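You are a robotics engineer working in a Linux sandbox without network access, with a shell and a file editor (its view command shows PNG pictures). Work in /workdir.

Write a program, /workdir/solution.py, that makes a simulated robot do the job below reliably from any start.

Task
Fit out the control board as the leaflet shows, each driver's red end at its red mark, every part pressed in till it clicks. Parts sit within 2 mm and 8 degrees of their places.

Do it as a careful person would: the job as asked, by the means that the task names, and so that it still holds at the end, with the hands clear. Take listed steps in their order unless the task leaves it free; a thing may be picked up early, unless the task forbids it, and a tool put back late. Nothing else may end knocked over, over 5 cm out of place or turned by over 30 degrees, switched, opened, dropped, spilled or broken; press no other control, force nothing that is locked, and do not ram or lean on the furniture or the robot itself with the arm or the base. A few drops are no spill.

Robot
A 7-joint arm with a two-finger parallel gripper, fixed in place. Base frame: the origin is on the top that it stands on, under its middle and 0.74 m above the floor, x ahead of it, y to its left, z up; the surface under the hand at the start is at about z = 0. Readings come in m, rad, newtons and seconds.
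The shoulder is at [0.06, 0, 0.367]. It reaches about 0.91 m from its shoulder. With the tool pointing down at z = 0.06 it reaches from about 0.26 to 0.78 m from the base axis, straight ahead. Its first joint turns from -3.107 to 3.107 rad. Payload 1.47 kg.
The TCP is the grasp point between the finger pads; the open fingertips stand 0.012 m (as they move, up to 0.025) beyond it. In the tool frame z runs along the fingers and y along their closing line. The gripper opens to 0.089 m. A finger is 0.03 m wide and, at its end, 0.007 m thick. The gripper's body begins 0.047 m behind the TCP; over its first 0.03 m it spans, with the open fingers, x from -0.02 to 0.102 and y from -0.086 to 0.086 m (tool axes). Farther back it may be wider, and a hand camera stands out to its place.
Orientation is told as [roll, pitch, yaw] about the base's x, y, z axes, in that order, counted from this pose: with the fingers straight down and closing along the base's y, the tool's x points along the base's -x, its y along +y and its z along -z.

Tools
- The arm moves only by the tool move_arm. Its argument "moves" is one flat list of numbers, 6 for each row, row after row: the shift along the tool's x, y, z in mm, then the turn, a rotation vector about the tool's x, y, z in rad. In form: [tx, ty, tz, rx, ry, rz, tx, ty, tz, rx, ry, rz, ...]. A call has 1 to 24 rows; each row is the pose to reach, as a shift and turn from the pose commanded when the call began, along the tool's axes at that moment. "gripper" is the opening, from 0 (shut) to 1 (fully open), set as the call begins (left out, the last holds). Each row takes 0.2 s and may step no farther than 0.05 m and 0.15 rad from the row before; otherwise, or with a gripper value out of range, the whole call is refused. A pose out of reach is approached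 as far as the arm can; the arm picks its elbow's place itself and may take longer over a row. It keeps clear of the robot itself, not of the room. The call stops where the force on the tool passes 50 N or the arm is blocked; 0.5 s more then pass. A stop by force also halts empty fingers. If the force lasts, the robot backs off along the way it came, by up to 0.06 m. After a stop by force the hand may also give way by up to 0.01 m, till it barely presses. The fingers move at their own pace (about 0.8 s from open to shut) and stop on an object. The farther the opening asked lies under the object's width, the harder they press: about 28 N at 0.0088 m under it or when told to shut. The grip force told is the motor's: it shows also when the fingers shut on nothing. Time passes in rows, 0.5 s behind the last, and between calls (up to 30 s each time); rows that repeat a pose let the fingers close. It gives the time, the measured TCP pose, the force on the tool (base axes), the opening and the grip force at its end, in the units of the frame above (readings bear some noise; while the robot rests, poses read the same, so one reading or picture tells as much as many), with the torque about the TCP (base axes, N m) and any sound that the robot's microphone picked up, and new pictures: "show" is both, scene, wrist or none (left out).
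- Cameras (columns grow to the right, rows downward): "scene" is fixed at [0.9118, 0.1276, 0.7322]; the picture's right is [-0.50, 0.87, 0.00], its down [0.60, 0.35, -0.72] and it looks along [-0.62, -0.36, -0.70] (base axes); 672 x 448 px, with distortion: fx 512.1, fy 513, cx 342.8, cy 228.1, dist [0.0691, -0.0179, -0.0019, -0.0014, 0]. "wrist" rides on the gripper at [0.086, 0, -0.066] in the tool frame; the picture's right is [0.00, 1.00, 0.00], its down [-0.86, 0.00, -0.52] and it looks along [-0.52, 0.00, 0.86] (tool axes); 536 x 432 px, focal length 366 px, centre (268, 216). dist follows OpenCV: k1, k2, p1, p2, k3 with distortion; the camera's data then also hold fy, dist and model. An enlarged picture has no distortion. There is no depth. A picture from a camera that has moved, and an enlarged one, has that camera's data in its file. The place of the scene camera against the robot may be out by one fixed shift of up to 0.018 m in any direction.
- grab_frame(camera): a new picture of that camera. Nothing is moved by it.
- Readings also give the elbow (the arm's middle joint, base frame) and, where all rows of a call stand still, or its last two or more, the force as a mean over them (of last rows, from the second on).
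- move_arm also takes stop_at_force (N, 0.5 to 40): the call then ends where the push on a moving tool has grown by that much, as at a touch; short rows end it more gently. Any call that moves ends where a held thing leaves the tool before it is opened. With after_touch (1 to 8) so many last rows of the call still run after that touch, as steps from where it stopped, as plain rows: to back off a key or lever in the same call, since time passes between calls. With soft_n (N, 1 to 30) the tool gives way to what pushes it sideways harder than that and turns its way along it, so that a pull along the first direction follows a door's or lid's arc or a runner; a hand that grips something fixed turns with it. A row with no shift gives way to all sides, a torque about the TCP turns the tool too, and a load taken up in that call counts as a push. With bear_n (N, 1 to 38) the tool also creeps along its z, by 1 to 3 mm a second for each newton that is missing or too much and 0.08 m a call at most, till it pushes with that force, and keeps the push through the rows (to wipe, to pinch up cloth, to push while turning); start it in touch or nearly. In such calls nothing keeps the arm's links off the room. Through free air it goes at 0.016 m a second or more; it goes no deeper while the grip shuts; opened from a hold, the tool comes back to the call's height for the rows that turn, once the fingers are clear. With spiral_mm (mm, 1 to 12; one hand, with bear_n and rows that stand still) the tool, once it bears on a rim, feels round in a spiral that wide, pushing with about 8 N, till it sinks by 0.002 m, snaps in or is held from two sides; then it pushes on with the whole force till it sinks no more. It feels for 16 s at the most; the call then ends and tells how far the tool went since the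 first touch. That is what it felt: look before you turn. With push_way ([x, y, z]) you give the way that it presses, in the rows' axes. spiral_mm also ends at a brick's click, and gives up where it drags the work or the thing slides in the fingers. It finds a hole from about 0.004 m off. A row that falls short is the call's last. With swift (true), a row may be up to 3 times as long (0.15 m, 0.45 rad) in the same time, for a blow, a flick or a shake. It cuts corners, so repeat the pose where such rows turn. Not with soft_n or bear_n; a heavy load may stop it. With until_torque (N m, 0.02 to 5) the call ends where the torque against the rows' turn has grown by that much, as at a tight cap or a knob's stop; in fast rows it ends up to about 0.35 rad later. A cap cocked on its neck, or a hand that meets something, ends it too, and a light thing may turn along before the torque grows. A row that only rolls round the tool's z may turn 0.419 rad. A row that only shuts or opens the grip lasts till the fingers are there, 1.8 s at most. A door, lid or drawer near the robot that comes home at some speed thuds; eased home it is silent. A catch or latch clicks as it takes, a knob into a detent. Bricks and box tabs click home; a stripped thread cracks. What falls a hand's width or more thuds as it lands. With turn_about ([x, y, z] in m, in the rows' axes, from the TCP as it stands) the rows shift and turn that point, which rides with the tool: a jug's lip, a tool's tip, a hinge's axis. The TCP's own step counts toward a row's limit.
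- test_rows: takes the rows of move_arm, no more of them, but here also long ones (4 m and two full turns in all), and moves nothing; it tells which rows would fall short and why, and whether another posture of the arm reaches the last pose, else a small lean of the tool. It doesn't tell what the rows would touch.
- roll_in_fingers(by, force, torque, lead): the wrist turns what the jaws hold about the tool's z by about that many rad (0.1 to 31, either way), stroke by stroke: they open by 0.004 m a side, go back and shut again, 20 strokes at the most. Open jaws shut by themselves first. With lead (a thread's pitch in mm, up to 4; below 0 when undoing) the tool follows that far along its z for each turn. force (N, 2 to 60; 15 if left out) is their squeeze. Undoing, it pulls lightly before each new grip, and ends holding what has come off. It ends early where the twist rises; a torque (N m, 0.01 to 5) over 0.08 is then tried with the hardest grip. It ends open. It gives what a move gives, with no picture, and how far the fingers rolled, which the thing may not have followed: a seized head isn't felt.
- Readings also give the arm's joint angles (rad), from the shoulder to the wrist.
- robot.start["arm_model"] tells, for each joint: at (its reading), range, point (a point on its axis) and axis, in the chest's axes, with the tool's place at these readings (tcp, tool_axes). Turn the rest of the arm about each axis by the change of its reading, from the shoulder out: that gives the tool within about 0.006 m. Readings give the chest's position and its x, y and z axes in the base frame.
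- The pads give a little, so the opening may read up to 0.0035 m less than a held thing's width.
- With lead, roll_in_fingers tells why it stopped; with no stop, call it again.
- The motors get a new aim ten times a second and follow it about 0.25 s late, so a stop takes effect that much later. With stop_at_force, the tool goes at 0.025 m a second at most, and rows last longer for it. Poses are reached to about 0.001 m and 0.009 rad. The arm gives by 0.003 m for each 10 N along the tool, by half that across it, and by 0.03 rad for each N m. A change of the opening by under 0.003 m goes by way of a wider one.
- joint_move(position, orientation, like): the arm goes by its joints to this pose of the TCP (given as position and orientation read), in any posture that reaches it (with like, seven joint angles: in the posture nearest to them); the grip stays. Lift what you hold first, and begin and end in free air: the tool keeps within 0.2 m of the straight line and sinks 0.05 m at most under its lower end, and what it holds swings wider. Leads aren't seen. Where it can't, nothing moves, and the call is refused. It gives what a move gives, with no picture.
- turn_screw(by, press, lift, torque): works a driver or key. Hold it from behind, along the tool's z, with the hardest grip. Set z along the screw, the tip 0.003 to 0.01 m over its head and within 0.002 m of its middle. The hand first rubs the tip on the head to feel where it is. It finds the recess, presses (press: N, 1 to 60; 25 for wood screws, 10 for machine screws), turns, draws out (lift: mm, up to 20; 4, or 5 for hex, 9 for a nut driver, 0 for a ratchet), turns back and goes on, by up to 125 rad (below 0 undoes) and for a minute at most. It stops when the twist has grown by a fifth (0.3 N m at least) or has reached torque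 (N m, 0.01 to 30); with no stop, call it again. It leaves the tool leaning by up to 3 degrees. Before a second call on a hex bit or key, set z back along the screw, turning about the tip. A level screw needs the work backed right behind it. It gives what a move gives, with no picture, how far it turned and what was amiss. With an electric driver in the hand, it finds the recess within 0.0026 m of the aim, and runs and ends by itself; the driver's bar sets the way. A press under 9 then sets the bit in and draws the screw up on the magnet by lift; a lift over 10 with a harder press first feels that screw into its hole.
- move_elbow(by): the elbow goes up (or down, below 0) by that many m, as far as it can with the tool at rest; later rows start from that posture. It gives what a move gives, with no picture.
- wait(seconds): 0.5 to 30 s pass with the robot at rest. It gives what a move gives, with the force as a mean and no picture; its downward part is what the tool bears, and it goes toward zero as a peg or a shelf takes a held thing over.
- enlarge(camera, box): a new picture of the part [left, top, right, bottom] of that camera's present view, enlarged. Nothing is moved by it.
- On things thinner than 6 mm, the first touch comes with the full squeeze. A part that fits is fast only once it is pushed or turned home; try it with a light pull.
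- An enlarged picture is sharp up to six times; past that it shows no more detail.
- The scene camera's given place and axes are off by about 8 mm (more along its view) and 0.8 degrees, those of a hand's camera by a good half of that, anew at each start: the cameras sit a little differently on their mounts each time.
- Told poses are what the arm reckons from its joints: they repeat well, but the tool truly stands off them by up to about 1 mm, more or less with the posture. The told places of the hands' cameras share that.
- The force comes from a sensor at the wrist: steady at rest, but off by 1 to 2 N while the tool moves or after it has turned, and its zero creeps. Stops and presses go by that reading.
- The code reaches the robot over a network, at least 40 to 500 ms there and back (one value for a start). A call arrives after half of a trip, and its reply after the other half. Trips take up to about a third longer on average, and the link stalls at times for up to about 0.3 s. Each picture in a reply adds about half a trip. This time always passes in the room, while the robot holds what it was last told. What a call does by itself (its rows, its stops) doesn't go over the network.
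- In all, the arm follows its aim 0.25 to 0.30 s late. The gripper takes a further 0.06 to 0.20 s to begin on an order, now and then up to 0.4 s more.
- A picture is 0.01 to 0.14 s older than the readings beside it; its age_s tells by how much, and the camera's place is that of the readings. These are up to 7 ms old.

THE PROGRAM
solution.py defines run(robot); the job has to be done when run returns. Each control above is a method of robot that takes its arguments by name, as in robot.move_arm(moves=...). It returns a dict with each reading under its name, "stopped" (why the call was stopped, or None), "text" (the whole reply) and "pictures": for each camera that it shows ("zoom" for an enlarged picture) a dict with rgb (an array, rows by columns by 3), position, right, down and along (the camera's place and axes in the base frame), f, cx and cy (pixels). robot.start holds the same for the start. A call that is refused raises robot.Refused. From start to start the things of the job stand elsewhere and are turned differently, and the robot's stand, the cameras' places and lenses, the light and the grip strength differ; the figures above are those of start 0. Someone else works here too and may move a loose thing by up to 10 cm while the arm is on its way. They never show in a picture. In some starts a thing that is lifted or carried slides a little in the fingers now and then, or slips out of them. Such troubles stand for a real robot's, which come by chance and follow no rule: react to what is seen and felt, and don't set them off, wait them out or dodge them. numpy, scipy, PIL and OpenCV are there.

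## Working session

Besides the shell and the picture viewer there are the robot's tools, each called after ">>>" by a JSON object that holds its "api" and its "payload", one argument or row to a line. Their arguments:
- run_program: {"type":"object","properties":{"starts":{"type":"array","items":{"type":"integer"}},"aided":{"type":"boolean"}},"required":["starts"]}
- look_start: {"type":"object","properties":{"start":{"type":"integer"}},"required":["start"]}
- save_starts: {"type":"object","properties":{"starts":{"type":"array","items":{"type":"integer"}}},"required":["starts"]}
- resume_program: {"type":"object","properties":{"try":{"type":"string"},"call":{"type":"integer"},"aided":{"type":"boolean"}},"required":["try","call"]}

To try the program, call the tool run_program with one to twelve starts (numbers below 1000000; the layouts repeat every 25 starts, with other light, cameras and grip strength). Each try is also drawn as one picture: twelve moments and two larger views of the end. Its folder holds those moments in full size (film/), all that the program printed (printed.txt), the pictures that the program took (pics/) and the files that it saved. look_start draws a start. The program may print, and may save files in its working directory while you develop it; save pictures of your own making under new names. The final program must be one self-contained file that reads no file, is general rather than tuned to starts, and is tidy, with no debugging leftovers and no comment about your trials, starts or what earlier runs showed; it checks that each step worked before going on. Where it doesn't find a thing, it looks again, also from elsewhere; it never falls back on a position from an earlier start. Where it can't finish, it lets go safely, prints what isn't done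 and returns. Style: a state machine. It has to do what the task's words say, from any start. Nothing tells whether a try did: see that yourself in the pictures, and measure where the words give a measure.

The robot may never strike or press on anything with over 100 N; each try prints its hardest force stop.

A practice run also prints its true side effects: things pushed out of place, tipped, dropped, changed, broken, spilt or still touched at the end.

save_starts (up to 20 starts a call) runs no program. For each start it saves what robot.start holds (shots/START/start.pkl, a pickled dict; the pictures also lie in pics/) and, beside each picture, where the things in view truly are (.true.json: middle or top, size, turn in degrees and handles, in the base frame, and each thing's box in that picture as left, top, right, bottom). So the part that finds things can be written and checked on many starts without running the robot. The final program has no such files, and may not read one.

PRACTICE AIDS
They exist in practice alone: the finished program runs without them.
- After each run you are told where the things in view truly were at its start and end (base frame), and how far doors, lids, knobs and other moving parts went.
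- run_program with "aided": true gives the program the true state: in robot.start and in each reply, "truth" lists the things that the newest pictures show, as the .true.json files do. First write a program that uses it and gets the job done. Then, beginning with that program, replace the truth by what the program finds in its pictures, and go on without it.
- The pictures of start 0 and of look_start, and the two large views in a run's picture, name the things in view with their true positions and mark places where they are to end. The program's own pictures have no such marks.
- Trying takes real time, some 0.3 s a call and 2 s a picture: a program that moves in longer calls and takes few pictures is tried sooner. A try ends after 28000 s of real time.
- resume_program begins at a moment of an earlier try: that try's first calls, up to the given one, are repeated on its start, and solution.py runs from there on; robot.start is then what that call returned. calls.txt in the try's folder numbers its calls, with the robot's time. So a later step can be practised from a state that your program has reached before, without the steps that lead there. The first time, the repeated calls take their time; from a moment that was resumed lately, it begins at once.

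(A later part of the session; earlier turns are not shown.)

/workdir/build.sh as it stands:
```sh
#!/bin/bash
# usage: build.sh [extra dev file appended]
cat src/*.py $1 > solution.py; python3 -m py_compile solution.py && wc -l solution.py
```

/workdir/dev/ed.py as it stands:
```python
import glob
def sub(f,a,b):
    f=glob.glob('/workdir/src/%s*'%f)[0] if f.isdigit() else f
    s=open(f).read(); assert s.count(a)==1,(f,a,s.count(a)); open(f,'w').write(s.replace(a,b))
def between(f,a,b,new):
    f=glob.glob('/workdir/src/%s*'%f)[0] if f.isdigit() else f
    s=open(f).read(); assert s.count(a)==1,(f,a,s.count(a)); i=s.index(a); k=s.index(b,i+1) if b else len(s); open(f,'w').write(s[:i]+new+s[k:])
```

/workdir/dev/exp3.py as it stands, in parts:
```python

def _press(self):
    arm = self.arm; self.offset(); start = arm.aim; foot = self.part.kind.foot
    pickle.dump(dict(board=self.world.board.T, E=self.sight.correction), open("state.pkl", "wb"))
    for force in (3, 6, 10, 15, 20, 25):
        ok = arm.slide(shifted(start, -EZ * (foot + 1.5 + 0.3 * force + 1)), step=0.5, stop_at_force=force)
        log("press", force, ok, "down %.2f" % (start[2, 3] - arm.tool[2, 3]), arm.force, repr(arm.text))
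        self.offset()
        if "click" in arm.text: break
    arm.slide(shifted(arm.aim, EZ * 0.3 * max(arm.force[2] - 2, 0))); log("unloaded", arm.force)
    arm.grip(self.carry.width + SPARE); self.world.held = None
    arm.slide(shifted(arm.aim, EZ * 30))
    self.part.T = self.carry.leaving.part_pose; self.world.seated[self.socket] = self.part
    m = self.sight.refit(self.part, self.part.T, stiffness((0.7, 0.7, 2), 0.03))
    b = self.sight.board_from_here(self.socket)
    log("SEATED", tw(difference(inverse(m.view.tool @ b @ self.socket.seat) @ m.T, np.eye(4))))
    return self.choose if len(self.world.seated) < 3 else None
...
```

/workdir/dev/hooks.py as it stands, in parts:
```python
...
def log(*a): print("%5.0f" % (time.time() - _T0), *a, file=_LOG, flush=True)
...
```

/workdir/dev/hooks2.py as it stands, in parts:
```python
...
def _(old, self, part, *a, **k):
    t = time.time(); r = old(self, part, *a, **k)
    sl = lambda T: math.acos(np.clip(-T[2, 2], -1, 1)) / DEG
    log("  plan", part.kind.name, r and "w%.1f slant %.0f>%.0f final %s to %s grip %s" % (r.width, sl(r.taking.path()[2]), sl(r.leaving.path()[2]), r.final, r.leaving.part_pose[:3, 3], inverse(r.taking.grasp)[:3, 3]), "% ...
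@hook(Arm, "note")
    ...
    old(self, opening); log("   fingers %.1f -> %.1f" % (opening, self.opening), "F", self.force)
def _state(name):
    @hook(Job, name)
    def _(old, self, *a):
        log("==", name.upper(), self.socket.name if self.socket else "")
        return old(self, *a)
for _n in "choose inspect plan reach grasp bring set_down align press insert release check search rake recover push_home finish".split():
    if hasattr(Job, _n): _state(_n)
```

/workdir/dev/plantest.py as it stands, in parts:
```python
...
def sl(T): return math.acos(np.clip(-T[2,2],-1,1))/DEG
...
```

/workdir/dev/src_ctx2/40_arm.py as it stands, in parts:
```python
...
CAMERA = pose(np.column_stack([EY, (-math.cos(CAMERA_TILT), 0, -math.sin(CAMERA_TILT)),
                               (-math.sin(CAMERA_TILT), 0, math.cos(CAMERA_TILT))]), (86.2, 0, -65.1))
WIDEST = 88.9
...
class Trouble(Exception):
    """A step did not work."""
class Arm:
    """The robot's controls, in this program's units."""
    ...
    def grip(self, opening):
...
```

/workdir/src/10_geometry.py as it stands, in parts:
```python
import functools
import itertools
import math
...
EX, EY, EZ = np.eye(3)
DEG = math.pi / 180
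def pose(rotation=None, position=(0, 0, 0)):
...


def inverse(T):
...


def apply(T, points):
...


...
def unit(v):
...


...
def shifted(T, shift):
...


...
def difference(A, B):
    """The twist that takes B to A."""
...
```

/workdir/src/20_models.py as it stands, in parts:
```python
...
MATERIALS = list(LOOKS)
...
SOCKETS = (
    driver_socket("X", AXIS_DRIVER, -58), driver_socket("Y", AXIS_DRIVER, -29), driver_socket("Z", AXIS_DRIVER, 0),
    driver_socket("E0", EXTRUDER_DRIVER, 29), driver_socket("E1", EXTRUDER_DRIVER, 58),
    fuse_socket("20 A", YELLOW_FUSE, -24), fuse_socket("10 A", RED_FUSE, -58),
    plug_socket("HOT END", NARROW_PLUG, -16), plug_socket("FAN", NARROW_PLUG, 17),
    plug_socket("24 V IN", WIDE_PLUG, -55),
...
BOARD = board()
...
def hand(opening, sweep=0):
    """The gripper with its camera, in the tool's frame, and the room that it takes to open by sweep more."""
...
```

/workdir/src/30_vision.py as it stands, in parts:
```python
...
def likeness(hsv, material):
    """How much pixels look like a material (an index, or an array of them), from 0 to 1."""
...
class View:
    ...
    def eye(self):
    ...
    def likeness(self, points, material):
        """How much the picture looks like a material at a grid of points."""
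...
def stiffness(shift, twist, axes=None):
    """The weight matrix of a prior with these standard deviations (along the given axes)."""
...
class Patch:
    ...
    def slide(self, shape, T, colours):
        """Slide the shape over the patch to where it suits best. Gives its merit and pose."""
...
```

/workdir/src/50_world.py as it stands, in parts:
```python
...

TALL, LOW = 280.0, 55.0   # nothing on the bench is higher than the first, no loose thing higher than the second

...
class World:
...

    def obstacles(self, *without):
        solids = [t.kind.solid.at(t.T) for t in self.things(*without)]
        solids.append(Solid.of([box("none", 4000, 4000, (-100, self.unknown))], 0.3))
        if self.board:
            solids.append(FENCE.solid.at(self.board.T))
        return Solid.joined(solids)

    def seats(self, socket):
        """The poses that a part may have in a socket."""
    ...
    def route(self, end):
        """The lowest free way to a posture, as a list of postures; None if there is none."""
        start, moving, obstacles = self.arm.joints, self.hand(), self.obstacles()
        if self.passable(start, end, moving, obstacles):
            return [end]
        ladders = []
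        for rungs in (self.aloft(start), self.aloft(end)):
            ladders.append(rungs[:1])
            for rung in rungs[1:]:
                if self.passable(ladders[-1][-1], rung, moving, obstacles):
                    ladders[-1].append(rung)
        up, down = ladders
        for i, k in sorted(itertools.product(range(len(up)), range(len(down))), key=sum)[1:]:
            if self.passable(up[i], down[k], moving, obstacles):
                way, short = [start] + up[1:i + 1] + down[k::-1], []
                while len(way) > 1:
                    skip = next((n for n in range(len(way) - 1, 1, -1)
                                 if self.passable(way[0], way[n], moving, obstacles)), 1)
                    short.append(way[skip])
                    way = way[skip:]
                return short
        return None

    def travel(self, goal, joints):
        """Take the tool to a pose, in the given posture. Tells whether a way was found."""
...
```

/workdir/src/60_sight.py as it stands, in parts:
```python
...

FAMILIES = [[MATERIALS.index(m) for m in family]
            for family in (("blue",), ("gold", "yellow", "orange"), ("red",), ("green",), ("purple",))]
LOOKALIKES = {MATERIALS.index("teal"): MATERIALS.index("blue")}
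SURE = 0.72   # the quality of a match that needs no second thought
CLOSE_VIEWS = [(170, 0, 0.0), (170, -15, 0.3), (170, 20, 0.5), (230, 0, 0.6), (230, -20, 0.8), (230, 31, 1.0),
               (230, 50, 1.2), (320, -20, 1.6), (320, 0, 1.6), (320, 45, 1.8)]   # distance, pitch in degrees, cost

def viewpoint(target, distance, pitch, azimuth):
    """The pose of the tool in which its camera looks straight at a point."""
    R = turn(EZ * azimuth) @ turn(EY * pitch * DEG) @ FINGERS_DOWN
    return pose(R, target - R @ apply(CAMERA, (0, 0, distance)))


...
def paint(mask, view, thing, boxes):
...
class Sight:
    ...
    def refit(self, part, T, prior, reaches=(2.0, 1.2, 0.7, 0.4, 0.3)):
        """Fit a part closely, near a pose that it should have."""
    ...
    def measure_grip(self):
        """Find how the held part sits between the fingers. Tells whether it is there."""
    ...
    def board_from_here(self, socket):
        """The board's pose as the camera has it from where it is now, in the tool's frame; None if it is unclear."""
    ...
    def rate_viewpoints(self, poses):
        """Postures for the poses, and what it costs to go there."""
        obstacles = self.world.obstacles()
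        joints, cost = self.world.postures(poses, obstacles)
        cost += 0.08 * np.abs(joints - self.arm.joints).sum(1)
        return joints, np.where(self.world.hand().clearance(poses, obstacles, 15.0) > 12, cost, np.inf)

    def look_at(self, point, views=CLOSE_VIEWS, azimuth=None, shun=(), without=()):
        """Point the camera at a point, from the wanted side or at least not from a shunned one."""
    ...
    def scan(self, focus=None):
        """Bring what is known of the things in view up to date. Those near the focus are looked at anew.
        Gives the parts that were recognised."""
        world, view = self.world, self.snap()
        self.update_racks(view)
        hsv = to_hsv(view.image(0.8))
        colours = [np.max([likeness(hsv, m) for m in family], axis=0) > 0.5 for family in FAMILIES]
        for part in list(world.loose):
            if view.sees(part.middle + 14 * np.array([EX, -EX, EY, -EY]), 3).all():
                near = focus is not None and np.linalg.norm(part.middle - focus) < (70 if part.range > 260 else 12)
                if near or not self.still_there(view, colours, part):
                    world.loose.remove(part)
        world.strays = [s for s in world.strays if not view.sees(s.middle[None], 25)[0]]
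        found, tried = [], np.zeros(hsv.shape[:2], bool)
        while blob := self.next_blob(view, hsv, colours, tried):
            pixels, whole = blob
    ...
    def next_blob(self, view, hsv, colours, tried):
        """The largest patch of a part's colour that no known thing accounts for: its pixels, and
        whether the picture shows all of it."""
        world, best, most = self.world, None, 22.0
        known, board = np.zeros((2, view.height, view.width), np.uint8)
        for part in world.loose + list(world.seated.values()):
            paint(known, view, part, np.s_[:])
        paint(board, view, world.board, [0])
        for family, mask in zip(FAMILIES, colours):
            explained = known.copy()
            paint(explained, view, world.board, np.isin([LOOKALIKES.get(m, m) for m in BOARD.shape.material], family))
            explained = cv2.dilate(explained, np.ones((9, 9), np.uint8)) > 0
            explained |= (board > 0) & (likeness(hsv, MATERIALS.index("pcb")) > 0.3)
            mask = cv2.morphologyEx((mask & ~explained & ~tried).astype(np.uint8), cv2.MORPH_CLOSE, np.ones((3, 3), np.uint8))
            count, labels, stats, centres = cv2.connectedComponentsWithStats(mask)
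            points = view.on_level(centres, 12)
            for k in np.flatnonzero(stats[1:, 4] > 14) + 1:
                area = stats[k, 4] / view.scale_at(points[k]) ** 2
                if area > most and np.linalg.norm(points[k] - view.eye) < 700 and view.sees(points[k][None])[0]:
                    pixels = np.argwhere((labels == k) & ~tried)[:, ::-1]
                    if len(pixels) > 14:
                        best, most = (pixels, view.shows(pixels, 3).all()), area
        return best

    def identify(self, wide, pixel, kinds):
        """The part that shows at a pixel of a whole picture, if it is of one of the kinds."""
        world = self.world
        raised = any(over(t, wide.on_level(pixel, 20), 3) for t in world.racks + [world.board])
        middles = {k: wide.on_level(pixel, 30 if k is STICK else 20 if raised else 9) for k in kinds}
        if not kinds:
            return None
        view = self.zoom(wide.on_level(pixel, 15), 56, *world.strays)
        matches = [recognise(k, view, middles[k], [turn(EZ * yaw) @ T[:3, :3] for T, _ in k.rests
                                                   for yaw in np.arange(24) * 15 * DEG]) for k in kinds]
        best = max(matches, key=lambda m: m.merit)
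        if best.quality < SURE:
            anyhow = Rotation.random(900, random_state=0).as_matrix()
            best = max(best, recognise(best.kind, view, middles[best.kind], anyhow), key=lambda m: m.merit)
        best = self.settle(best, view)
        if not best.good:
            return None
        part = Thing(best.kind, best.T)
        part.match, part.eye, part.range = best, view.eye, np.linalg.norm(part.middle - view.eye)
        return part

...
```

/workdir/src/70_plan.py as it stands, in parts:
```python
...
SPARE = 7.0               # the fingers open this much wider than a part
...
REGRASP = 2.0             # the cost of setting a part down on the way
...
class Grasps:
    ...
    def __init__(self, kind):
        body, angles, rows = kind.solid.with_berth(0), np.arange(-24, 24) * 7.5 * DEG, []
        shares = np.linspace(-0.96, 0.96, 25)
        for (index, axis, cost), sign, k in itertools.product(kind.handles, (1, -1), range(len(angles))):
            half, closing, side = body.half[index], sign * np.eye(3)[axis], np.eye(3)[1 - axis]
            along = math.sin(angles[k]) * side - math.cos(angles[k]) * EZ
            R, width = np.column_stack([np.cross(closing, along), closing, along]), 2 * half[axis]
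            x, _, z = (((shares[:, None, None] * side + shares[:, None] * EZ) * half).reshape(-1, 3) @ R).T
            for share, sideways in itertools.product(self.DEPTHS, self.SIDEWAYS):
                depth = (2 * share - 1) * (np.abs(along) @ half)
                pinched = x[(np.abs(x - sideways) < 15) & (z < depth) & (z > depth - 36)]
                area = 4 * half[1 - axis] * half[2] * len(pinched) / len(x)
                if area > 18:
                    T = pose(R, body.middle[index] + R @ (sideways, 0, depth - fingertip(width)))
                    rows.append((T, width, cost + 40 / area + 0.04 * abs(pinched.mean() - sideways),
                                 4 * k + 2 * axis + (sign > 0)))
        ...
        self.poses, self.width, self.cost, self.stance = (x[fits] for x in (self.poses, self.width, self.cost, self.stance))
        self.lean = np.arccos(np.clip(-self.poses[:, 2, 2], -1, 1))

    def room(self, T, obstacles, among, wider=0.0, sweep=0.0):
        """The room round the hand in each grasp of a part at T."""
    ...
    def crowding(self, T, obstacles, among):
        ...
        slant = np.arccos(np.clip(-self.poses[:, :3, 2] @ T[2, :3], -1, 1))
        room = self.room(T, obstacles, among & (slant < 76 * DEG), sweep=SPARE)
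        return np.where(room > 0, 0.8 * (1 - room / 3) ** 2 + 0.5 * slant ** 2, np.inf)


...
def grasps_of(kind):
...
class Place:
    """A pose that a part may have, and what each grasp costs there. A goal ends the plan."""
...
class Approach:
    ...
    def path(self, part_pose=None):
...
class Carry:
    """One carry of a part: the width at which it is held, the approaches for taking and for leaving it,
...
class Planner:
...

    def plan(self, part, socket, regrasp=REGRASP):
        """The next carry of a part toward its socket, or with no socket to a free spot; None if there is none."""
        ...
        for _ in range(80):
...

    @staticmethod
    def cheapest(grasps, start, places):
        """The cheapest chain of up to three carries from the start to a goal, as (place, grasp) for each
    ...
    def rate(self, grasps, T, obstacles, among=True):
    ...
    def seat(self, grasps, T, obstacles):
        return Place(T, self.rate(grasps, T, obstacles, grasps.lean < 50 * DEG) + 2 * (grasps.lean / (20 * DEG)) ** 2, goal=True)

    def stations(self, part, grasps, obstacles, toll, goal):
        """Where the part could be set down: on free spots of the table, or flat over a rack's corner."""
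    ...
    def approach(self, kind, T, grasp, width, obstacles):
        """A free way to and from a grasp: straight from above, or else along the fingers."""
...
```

View /workdir/tmp/a.png

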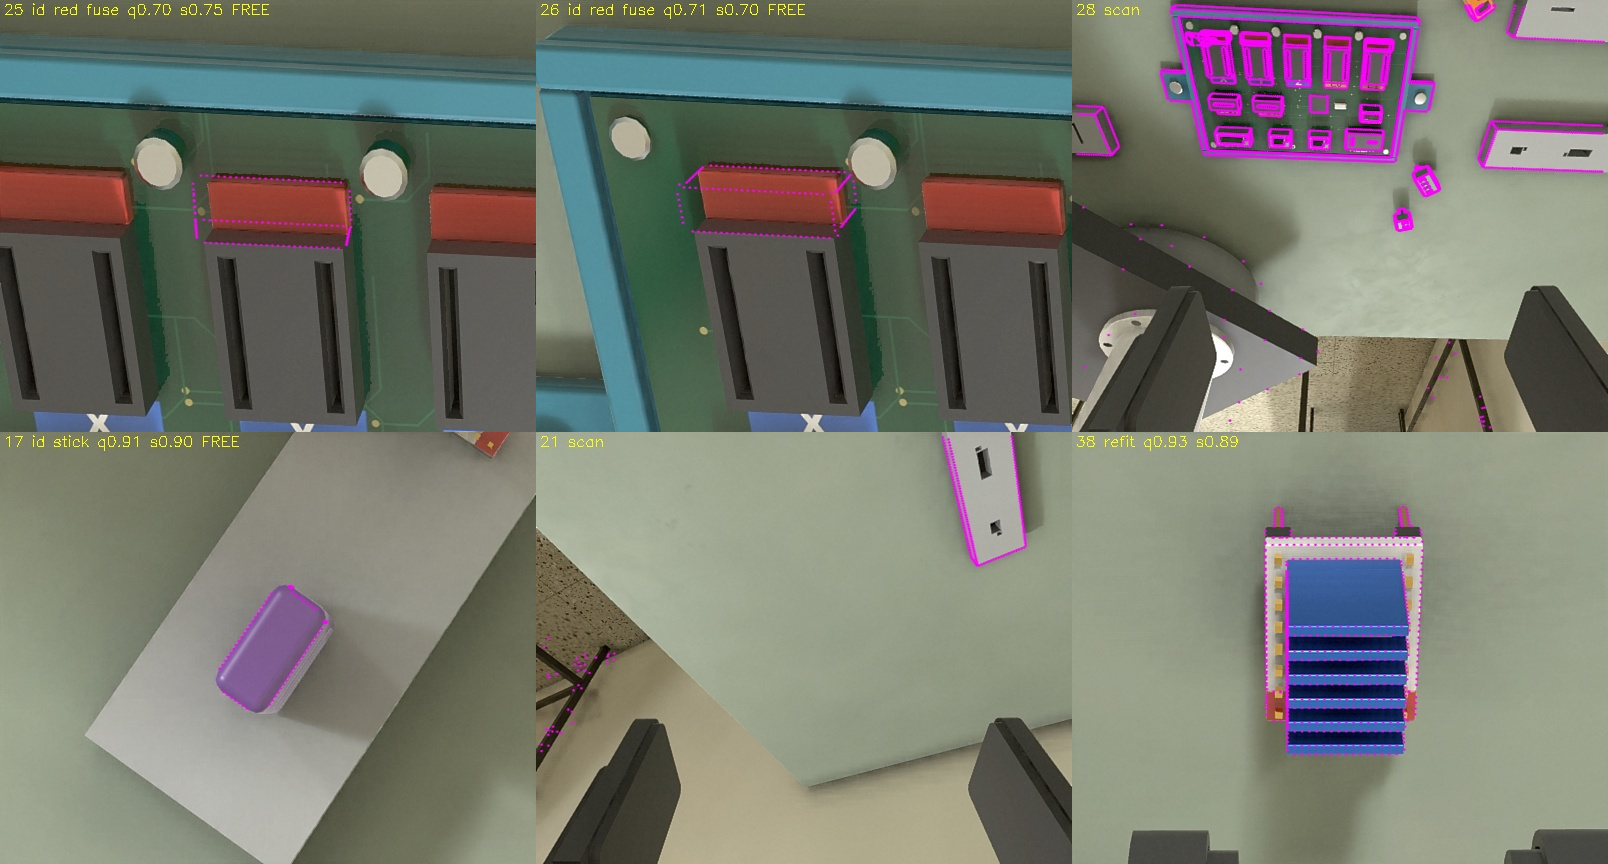

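```bash
cd /workdir && python3 - <<'E'
exec(open('/workdir/dev/ed.py').read())
sub('60','''FAMILIES = [[MATERIALS.index(m) for m in family]
            for family in (("blue",), ("gold", "yellow", "orange"), ("red",), ("green",), ("purple",))]
LOOKALIKES = {MATERIALS.index("teal"): MATERIALS.index("blue")}
''','''# Colours that parts are spotted by, and the colours on the board that may pass for them.
FAMILIES, LOOKALIKES = ([[MATERIALS.index(m) for m in names.split()] for names in group] for group in (
    ("blue", "gold yellow orange", "red", "green", "purple"), ("blue teal", "yellow red", "red", "green", "blue")))
''')
sub('60','''        for family, mask in zip(FAMILIES, colours):
            explained = known.copy()
            paint(explained, view, world.board, np.isin([LOOKALIKES.get(m, m) for m in BOARD.shape.material], family))
            explained = cv2.dilate(explained, np.ones((9, 9), np.uint8)) > 0
''','''        margin = np.ones((2 * round(2 + 900 / max(view.eye[2], 100)) + 1,) * 2, np.uint8)
        for lookalikes, mask in zip(LOOKALIKES, colours):
            explained = known.copy()
            paint(explained, view, world.board, np.isin(BOARD.shape.material, lookalikes))
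            explained = cv2.dilate(explained, margin) > 0
''')
sub('60','''        colours = [np.max([likeness(hsv, m) for m in family], axis=0) > 0.5 for family in FAMILIES]
''','''        vivid = hsv[..., 1] * hsv[..., 2] > 0.06
        colours = [vivid & (np.max([likeness(hsv, m) for m in family], axis=0) > 0.5) for family in FAMILIES]
''')
sub('60','''        part.match, part.eye, part.range = best, view.eye, np.linalg.norm(part.middle - view.eye)
''','''        part.match, part.range = best, np.linalg.norm(part.middle - view.eye)
''')
sub('60','''        obstacles = self.world.obstacles()
''','''        obstacles = self.world.obstacles(floor=self.world.unknown)
''')
sub('50','''    def obstacles(self, *without):''','''    def obstacles(self, *without, floor=0.0):''')
sub('50','(-100, self.unknown))], 0.3))','(-100, floor))], 0.3))')
sub('50','self.hand(), self.obstacles()','self.hand(), self.obstacles(floor=self.unknown)')
sub('50','TALL, LOW = 280.0, 55.0 ','TALL, LOW = 280.0, 42.0 ')
sub('10','import functools\n','import copy\nimport functools\n')

# ---- planner with a part in the hand
sub('70','''        self.lean = np.arccos(np.clip(-self.poses[:, 2, 2], -1, 1))

''','''        self.slack = np.zeros(len(self.poses))   # how far each may cut into the berths

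    def plus(self, grasp, width):
        """These grasps and, as the last, the one in which a part is being held."""
        more = copy.copy(self)
        more.poses = np.concatenate([self.poses, grasp[None]])
        more.width, more.cost = np.append(self.width, width), np.append(self.cost, 0)
        more.stance, more.slack = np.append(self.stance, self.stance.max() + 1), np.append(self.slack, 0.6)
        return more

''')
sub('70','''among & (slant < 76 * DEG), sweep=SPARE)
''','''among & (slant < 76 * DEG), sweep=SPARE) + self.slack
''')
between('70','    def plan(self, part','    @staticmethod','''    def plan(self, part, socket, regrasp=REGRASP, width=None):
        """The next carry of a part toward its socket, or with no socket to a free spot; None if there is none.
        A part that is in the hand comes with the width at which it is held."""
        world, kind = self.world, part.kind
        grasps, obstacles = grasps_of(kind), world.obstacles(part)
        if width:
            grasps = grasps.plus(inverse(part.grip), width)
            start = Place(None, np.r_[np.full(len(grasps.cost) - 1, np.inf), 0])
        else:
            start = Place(part.T, self.rate(grasps, part.T, obstacles))
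        places = [self.seat(grasps, T, obstacles) for T in world.seats(socket)] if socket else []
        direct = min(((start.costs + grasps.cost + p.costs).min() for p in places), default=np.inf)
        for widen in (False, True)[int(direct > start.costs.min() + regrasp + 2):]:
            if widen and np.isfinite(start.costs).any():
                places += self.stations(part, grasps, obstacles, regrasp, goal=not socket)
            while chain := self.cheapest(grasps, start, places):
                approaches = self.checked(kind, grasps, chain, obstacles)
                if approaches:
                    return Carry(grasps.width[chain[0][1]], *approaches[:2], bool(socket) and len(chain) == 2)
        return None

    def checked(self, kind, grasps, chain, obstacles):
        """The approaches along a chain. If one is wanting, the costs are put right and None is given."""
        approaches = []
        for place, g in chain:
            if not place.checked:
                place.costs, place.checked = self.rate(grasps, place.T, obstacles), True
                return None
            in_hand = place.T is None
            approaches.append(None if in_hand else self.approach(kind, place.T, grasps.poses[g], grasps.width[g], obstacles))
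            if not in_hand and approaches[-1] is None:
                alike = np.linalg.norm(grasps.poses[:, :3, 3] - grasps.poses[g, :3, 3], axis=1) < 12
                place.costs[alike & (grasps.stance == grasps.stance[g])] = np.inf
                return None
        return approaches

''')
sub('70','''        return Place(T, self.rate(grasps, T, obstacles, grasps.lean < 50 * DEG) + 2 * (grasps.lean / (20 * DEG)) ** 2, goal=True)
''','''        lean = np.arccos(np.clip(-grasps.poses[:, 2, 2], -1, 1))
        return Place(T, self.rate(grasps, T, obstacles, lean < 50 * DEG) + 2 * (lean / (20 * DEG)) ** 2, goal=True)
''')
E
cat > src/80_job.py <<'E'

# ----------------------------------------------------------------------------
# The job, as a state machine.
# ----------------------------------------------------------------------------

TOUCH = 4.0            # N that count as a touch
LOOKING = 50.0         # the opening at which the fingers leave the view free
MOST_ATTEMPTS = 14     # looks at a part, for one socket
SEARCH_DISTANCES = (330, 250, 430)


class Job:
    """Each state is a method that does its step, checks it and gives the next state."""

    def __init__(self, robot):
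        self.arm = Arm(robot)
        self.world = World(self.arm)
        self.sight, self.planner = Sight(self.world), Planner(self.world)
        self.socket = self.part = self.carry = None
        self.way_out = []        # poses by which the hand leaves where it is
        self.last_seen = None    # where a part was before it went missing
        self.attempts = self.searches = self.carries = self.troubles = 0
        self.given_up = []

    def run(self):
        state = self.rise
        while state:
            try:
                state = state()
            except Trouble as trouble:
                print(f"Trouble: {trouble}")
                self.troubles += 1
                state = self.recover if self.troubles < 40 and self.world.leaflet else self.finish

    # Getting to know the bench

    def rise(self):
        arm = self.arm
        if not arm.slide(shifted(arm.aim, EZ * max(TALL + 60 - arm.aim[2, 3], 1))):
            arm.slide(shifted(arm.aim, -20 * unit(arm.aim[:3, 3] * [1, 1, 0])))
        return self.find_board

    def find_board(self):
        return self.find_leaflet if self.sight.find_board() else self.finish

    def find_leaflet(self):
        return self.calibrate if self.sight.find_leaflet() else self.finish

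    def calibrate(self):
        return self.survey if self.sight.calibrate() else self.finish

    def survey(self):
        self.sight.survey(380, lambda: False)
        return self.choose

    # Choosing a part

    def candidates(self):
        return [p for p in self.world.loose if p.kind is self.socket.kind]

    def choose(self):
        world = self.world
        socket = next((s for s in SOCKETS if s not in world.seated and s not in self.given_up), None)
        if socket is None:
            return self.finish
        if socket is not self.socket:
            self.socket, self.attempts, self.searches, self.carries, self.planner.failures = socket, 0, 0, 0, []
        if self.attempts >= MOST_ATTEMPTS:
            return self.give_up
        if not self.candidates():
            return self.search
        self.part = min(self.candidates(), key=lambda p: np.linalg.norm(p.middle - world.board.middle)
                        + 2000 * max(0.8 - p.match.support, 0))
        return self.inspect

    def search(self):
        """Look at what could not be made out, then over the bench again."""
        sight, kind = self.sight, self.socket.kind
        if self.searches == len(SEARCH_DISTANCES):
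            return self.give_up
        self.arm.grip(WIDEST)
        places = [self.last_seen] * (self.last_seen is not None) + [s.middle for s in self.world.strays if kind in s.kinds]
        for place in places[:4]:
            if not self.candidates() and sight.look_at(place, WIDE_VIEWS if place is self.last_seen else CLOSE_VIEWS):
                sight.scan()
        if not self.candidates():
            sight.survey(SEARCH_DISTANCES[self.searches], self.candidates, self.last_seen)
            self.searches += 1
        return self.choose

    def give_up(self):
        self.given_up.append(self.socket)
        return self.choose

    def inspect(self):
        """Take a close look at the part and at what lies round it."""
        part, sight = self.part, self.sight
        self.attempts += 1
        self.last_seen = part.middle
        self.arm.grip(max(self.arm.asked, LOOKING))
        eyes = []
        for _ in range(3):
            if not sight.look_at(self.last_seen, shun=eyes, without=[part]):
                break
            eyes.append(apply(self.arm.tool, CAMERA[:3, 3]))
            found = [p for p in sight.scan(self.last_seen) if p.kind is part.kind]
            nearest = min(found, key=lambda p: np.linalg.norm(p.middle - self.last_seen), default=None)
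            if nearest and np.linalg.norm(nearest.middle - self.last_seen) < 25:
                self.part = nearest
                return self.plan
            if part not in self.world.loose and not any(np.linalg.norm(s.middle - self.last_seen) < 25 for s in self.world.strays):
                break
        if part in self.world.loose:
            self.world.loose.remove(part)
        return self.choose

    def plan(self):
        self.carry = self.planner.plan(self.part, self.socket, REGRASP * (1 + self.carries / 2))
        return self.reach if self.carry else self.choose

    # Taking it

    def reach(self):
        arm, part, carry = self.arm, self.part, self.carry
        far, _, tool = carry.taking.path()
        arm.grip(carry.width + SPARE)
        if not self.world.travel(far, carry.taking.joints):
            self.planner.failures.append(tool)
            return self.choose
        match = self.sight.refit(part, part.T, stiffness((1.5, 1.5, 0.5), (0.02, 0.02, 0.06)))
        if not match.good or np.linalg.norm(match.T[:3, 3] - part.T[:3, 3]) > 4:
            self.planner.failures.append(tool)
            return self.choose
        part.T = match.T
        return self.grasp

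    def grasp(self):
        arm, world, part, carry = self.arm, self.world, self.part, self.carry
        far, near, tool = carry.taking.path(part.T)
        self.way_out = [near, far]
        if not arm.slide(far, near, tool, step=5.0, stop_at_force=TOUCH):
            arm.slide(shifted(arm.aim, 0.6 * EZ))
        if np.linalg.norm(arm.aim[:3, 3] - tool[:3, 3]) > 2.5:
            self.planner.failures.append(tool)
            raise Trouble("the fingers met something on their way to the part")
        match = self.sight.refit(part, part.T, stiffness(0.7, 0.02))
        if match.quality < 0.3:
            raise Trouble("the part is no longer between the fingers")
        part.grip = inverse(match.view.tool) @ (match.T if match.good else part.T)
        arm.grip(0)
        if not self.holds():
            self.planner.failures.append(tool)
            raise Trouble("the fingers did not close on the part")
        world.loose.remove(part)
        world.held = part
        self.withdraw()
        self.carries += 1
        return self.bring

    def holds(self):
        return -4.5 < self.arm.opening - self.carry.width < 1.5

    def withdraw(self):
        if self.way_out:
            way, self.way_out = self.way_out, []
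            self.arm.slide(*way, step=10.0)

    def grip_is_as_planned(self):
        """Measure how the part sits in the hand, and tell whether the carry can go on with that."""
        part, leaving = self.part, self.carry.leaving
        if not self.holds() or not self.sight.measure_grip():
            raise Trouble("the part is not in the hand as it was")
        slip = difference(part.grip, inverse(leaving.grasp))
        return np.linalg.norm(slip[:3]) < 1.5 and np.linalg.norm(slip[3:]) < 3 * DEG

    def bring(self):
        carry = self.carry
        if not self.grip_is_as_planned():
            return self.replan
        if not self.world.travel(carry.leaving.path()[0], carry.leaving.joints):
            self.planner.failures.append(carry.leaving.path()[2])
            raise Trouble("there is no free way for the part")
        if not self.grip_is_as_planned():
            return self.replan
        return self.align if carry.final else self.set_down

    def replan(self, socket=True):
        """Plan on from the way that the part really sits in the hand."""
        self.attempts += 1
        socket = self.socket if socket and self.attempts < MOST_ATTEMPTS else None
        carry = self.planner.plan(self.part, socket, REGRASP * (1 + self.carries / 2), self.carry.width)
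        if carry is None and socket:
            return self.replan(False)
        if carry is None or self.attempts > 2 * MOST_ATTEMPTS:
            return self.finish
        self.carry = carry
        return self.bring

    def set_down(self):
        arm, part = self.arm, self.part
        self.carry.leaving.grasp = inverse(part.grip)
        far, near, tool = self.carry.leaving.path()
        self.way_out = [near, far]
        if not arm.slide(far, near, shifted(tool, 3 * EZ), step=5.0, stop_at_force=TOUCH):
            self.planner.failures.append(tool)
            raise Trouble("something is in the way of setting the part down")
        arm.slide(shifted(tool, -3 * EZ), step=0.5, stop_at_force=2.0)
        self.let_go()
        self.world.loose.append(part)
        self.withdraw()
        return self.inspect

    def let_go(self):
        self.part.T, self.world.held = self.arm.tool @ self.part.grip, None
        self.arm.grip(self.carry.width + SPARE)

    # Fitting it

    def offset(self):
        """The held part's pose against its seat, and the seat's pose, as one look gives them."""
        self.sight.measure_grip()
        board = self.sight.board_from_here(self.socket)
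        seat = board @ inverse(self.world.board.T) @ self.carry.leaving.part_pose
        return inverse(seat) @ self.part.grip, self.arm.aim @ seat

    def align(self):
        arm, part = self.arm, self.part
        self.carry.leaving.grasp = inverse(part.grip)
        far, near, _ = self.carry.leaving.path()
        self.way_out = [near, far]
        arm.slide(far, shifted(near, 3 * EZ), step=5.0, stop_at_force=TOUCH)
        for gap in (5.0, 1.5, 1.5, 1.5):
            offset, seat = self.offset()
            wanted = seat @ pose(position=(0, 0, part.kind.foot + gap))
            arm.slide(wanted @ inverse(part.grip), step=2.0)
        return self.press

    def press(self):
        return None

    # When things go wrong, and at the end

    def recover(self):
        """Get clear, and go on from what is then in the hand."""
        arm, world = self.arm, self.world
        if world.held and arm.opening > 2.0:
            self.withdraw()
            self.carry.width = self.carry.width if self.holds() else arm.opening + 1
            return self.replan
        if world.held:
            self.last_seen, world.held = apply(arm.tool, world.held.grip[:3, 3]) * [1, 1, 0], None
        if self.carry:
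            arm.grip(max(self.carry.width, arm.opening) + SPARE if arm.asked == 0 else arm.asked)
        self.withdraw()
        return self.choose

    def finish(self):
        missing = [s.name for s in SOCKETS if s not in self.world.seated]
        print(f"Not done: {', '.join(missing)}." if missing else "All parts are fitted.")


def run(robot):
    Job(robot).run()
E
python3 - <<'E'
exec(open('/workdir/dev/ed.py').read())
sub('60','''

def viewpoint(''','''WIDE_VIEWS = [(330, 15, 0.0), (330, 0, 0.2), (330, 31, 0.3), (400, -15, 0.8)]


def viewpoint(''')
sub('dev/hooks2.py','''r and "w%.1f slant %.0f>%.0f final %s to %s grip %s" % (r.width, sl(r.taking.path()[2]), sl(r.leaving.path()[2]), r.final, r.leaving.part_pose[:3, 3], inverse(r.taking.grasp)[:3, 3])''','''r and "w%.1f slant %.0f>%.0f final %s to %s grip %s" % (r.width, sl(r.taking.path()[2]) if r.taking else -1, sl(r.leaving.path()[2]), r.final, r.leaving.part_pose[:3, 3], inverse(r.leaving.grasp)[:3, 3])''')
sub('dev/hooks2.py','recover push_home finish','recover push_home finish replan give_up')
sub('dev/hooks2.py','def _state(name):','''_print = print
def print(*a): log("PRINT", *a); _print(*a)
def _state(name):''')
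sub('dev/exp3.py','arm.slide(shifted(arm.aim, EZ * 30))','self.withdraw()')
E
./build.sh "dev/hooks.py dev/hooks2.py dev/exp3.py"; python3 dev/plantest.py 0 5
```

```text
1994 solution.py
[('axis driver', 10456), ('extruder driver', 10456), ('red fuse', 8864), ('yellow fuse', 8864), ('narrow plug', 9408), ('wide plug', 9408), ('relay', 9408), ('stick', 8824)] 4.2
0 15s B r399 X: w20 2>2@z8 w14 62>38@z6 w11 0>0 | RELAY: w29 30>30@z6 w13 0>0
5 18s B r473 X: w20 53>28@z8 w14 62>38@z6 w11 0>0 | 24 V IN: w23 30>30@z7 w15 0>0
```

>>> {"api": "run_program", "payload": {
  "starts": [1]
}}

```text
start 1: the program crashed; ended at 1 s after 1 calls; force stops 0; side effects: none; picture: runs/012_start1/film.png
truly, at the start (base frame, m): extruder driver middle [0.161, 0.275, 0.012], turned -88.0 degrees; axis driver middle [0.347, 0.219, 0.012], turned -26.0 degrees; extruder driver middle [0.287, 0.325, 0.012], turned -148.0 degrees; axis driver middle [0.224, 0.296, 0.02], turned -46.0 degrees; firmware stick middle [0.26, 0.258, 0.027], turned -46.0 degrees; narrow terminal plug middle [0.294, -0.093, 0.01], turned -119.0 degrees; wide terminal plug middle [0.34, -0.067, 0.01], turned 80.0 degrees; narrow terminal plug middle [0.633, -0.072, 0.01], turned -16.0 degrees; blade fuse middle [0.648, -0.122, 0.002], turned -155.0 degrees; bed relay middle [0.449, 0.042, 0.012], turned -94.0 degrees; blade fuse middle [0.572, 0.058, 0.002], turned 65.0 degrees; control board leaflet middle [0.477, 0.329, 0.133], turned -43.0 degrees; module rack middle [0.224, 0.296, 0.008], turned -46.0 degrees; module rack middle [0.11, 0.216, 0.008], turned -45.0 degrees
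truly, at the end (base frame, m): extruder driver middle [0.161, 0.275, 0.012], turned -88.0 degrees; axis driver middle [0.347, 0.219, 0.012], turned -26.0 degrees; extruder driver middle [0.287, 0.325, 0.012], turned -148.0 degrees; axis driver middle [0.224, 0.296, 0.02], turned -46.0 degrees; firmware stick middle [0.26, 0.258, 0.027], turned -46.0 degrees; narrow terminal plug middle [0.294, -0.093, 0.01], turned -119.0 degrees; wide terminal plug middle [0.34, -0.067, 0.01], turned 80.0 degrees; narrow terminal plug middle [0.633, -0.072, 0.01], turned -16.0 degrees; blade fuse middle [0.648, -0.122, 0.002], turned -155.0 degrees; bed relay middle [0.449, 0.042, 0.012], turned -94.0 degrees; blade fuse middle [0.572, 0.058, 0.002], turned 65.0 degrees; control board leaflet middle [0.477, 0.329, 0.133], turned -43.0 degrees; module rack middle [0.224, 0.296, 0.008], turned -46.0 degrees; module rack middle [0.11, 0.216, 0.008], turned -45.0 degrees
Traceback (most recent call last):
  File "solution.py", line 1859, in run
    Job(robot).run()
    ~~~~~~~~~~~~~~^^
  File "solution.py", line 1625, in run
    state = state()
  File "solution.py", line 1640, in find_board
    return self.find_leaflet if self.sight.find_board() else self.finish
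                                ~~~~~~~~~~~~~~~~~~~~~^^
  File "solution.py", line 1881, in <lambda>
    setattr(cls, name, lambda self, *a, **k: fn(old, self, *a, **k))
                                             ~~^^^^^^^^^^^^^^^^^^^^
  File "solution.py", line 1910, in _
    r = old(self); w = self.world
  File "solution.py", line 1148, in find_board
    guesses = [T[:3, 3] for _, T in find_footprints(BOARD, [scene], axis, 700, yaws, 4.0)[:2]]
                                    ~~~~~~~~~~~~~~~^^^^^^^^^^^^^^^^^^^^^^^^^^^^^^^^^^^^^^
  File "solution.py", line 1929, in find_footprints
    r = _ff(kind, *a, **k); log("   footprints", kind.name, [round(float(s), 2) for s, _ in r[:6]]); return r
                            ~~~^^^^^^^^^^^^^^^^^^^^^^^^^^^^^^^^^^^^^^^^^^^^^^^^^^^^^^^^^^^^^^^^^^^^
  File "solution.py", line 1865, in log
    def log(*a): print("%5.0f" % (time.time() - _T0), *a, file=_LOG, flush=True)
                 ~~~~~^^^^^^^^^^^^^^^^^^^^^^^^^^^^^^^^^^^^^^^^^^^^^^^^^^^^^^^^^^
TypeError: print() got an unexpected keyword argument 'file'
```

```bash
cd /workdir && grep -v "footprints\|boardfit" runs/012_start1/log.txt | sed -n '/CHOOSE/,$p' | cut -c1-600 | head -100
```

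```text
(no output)
```

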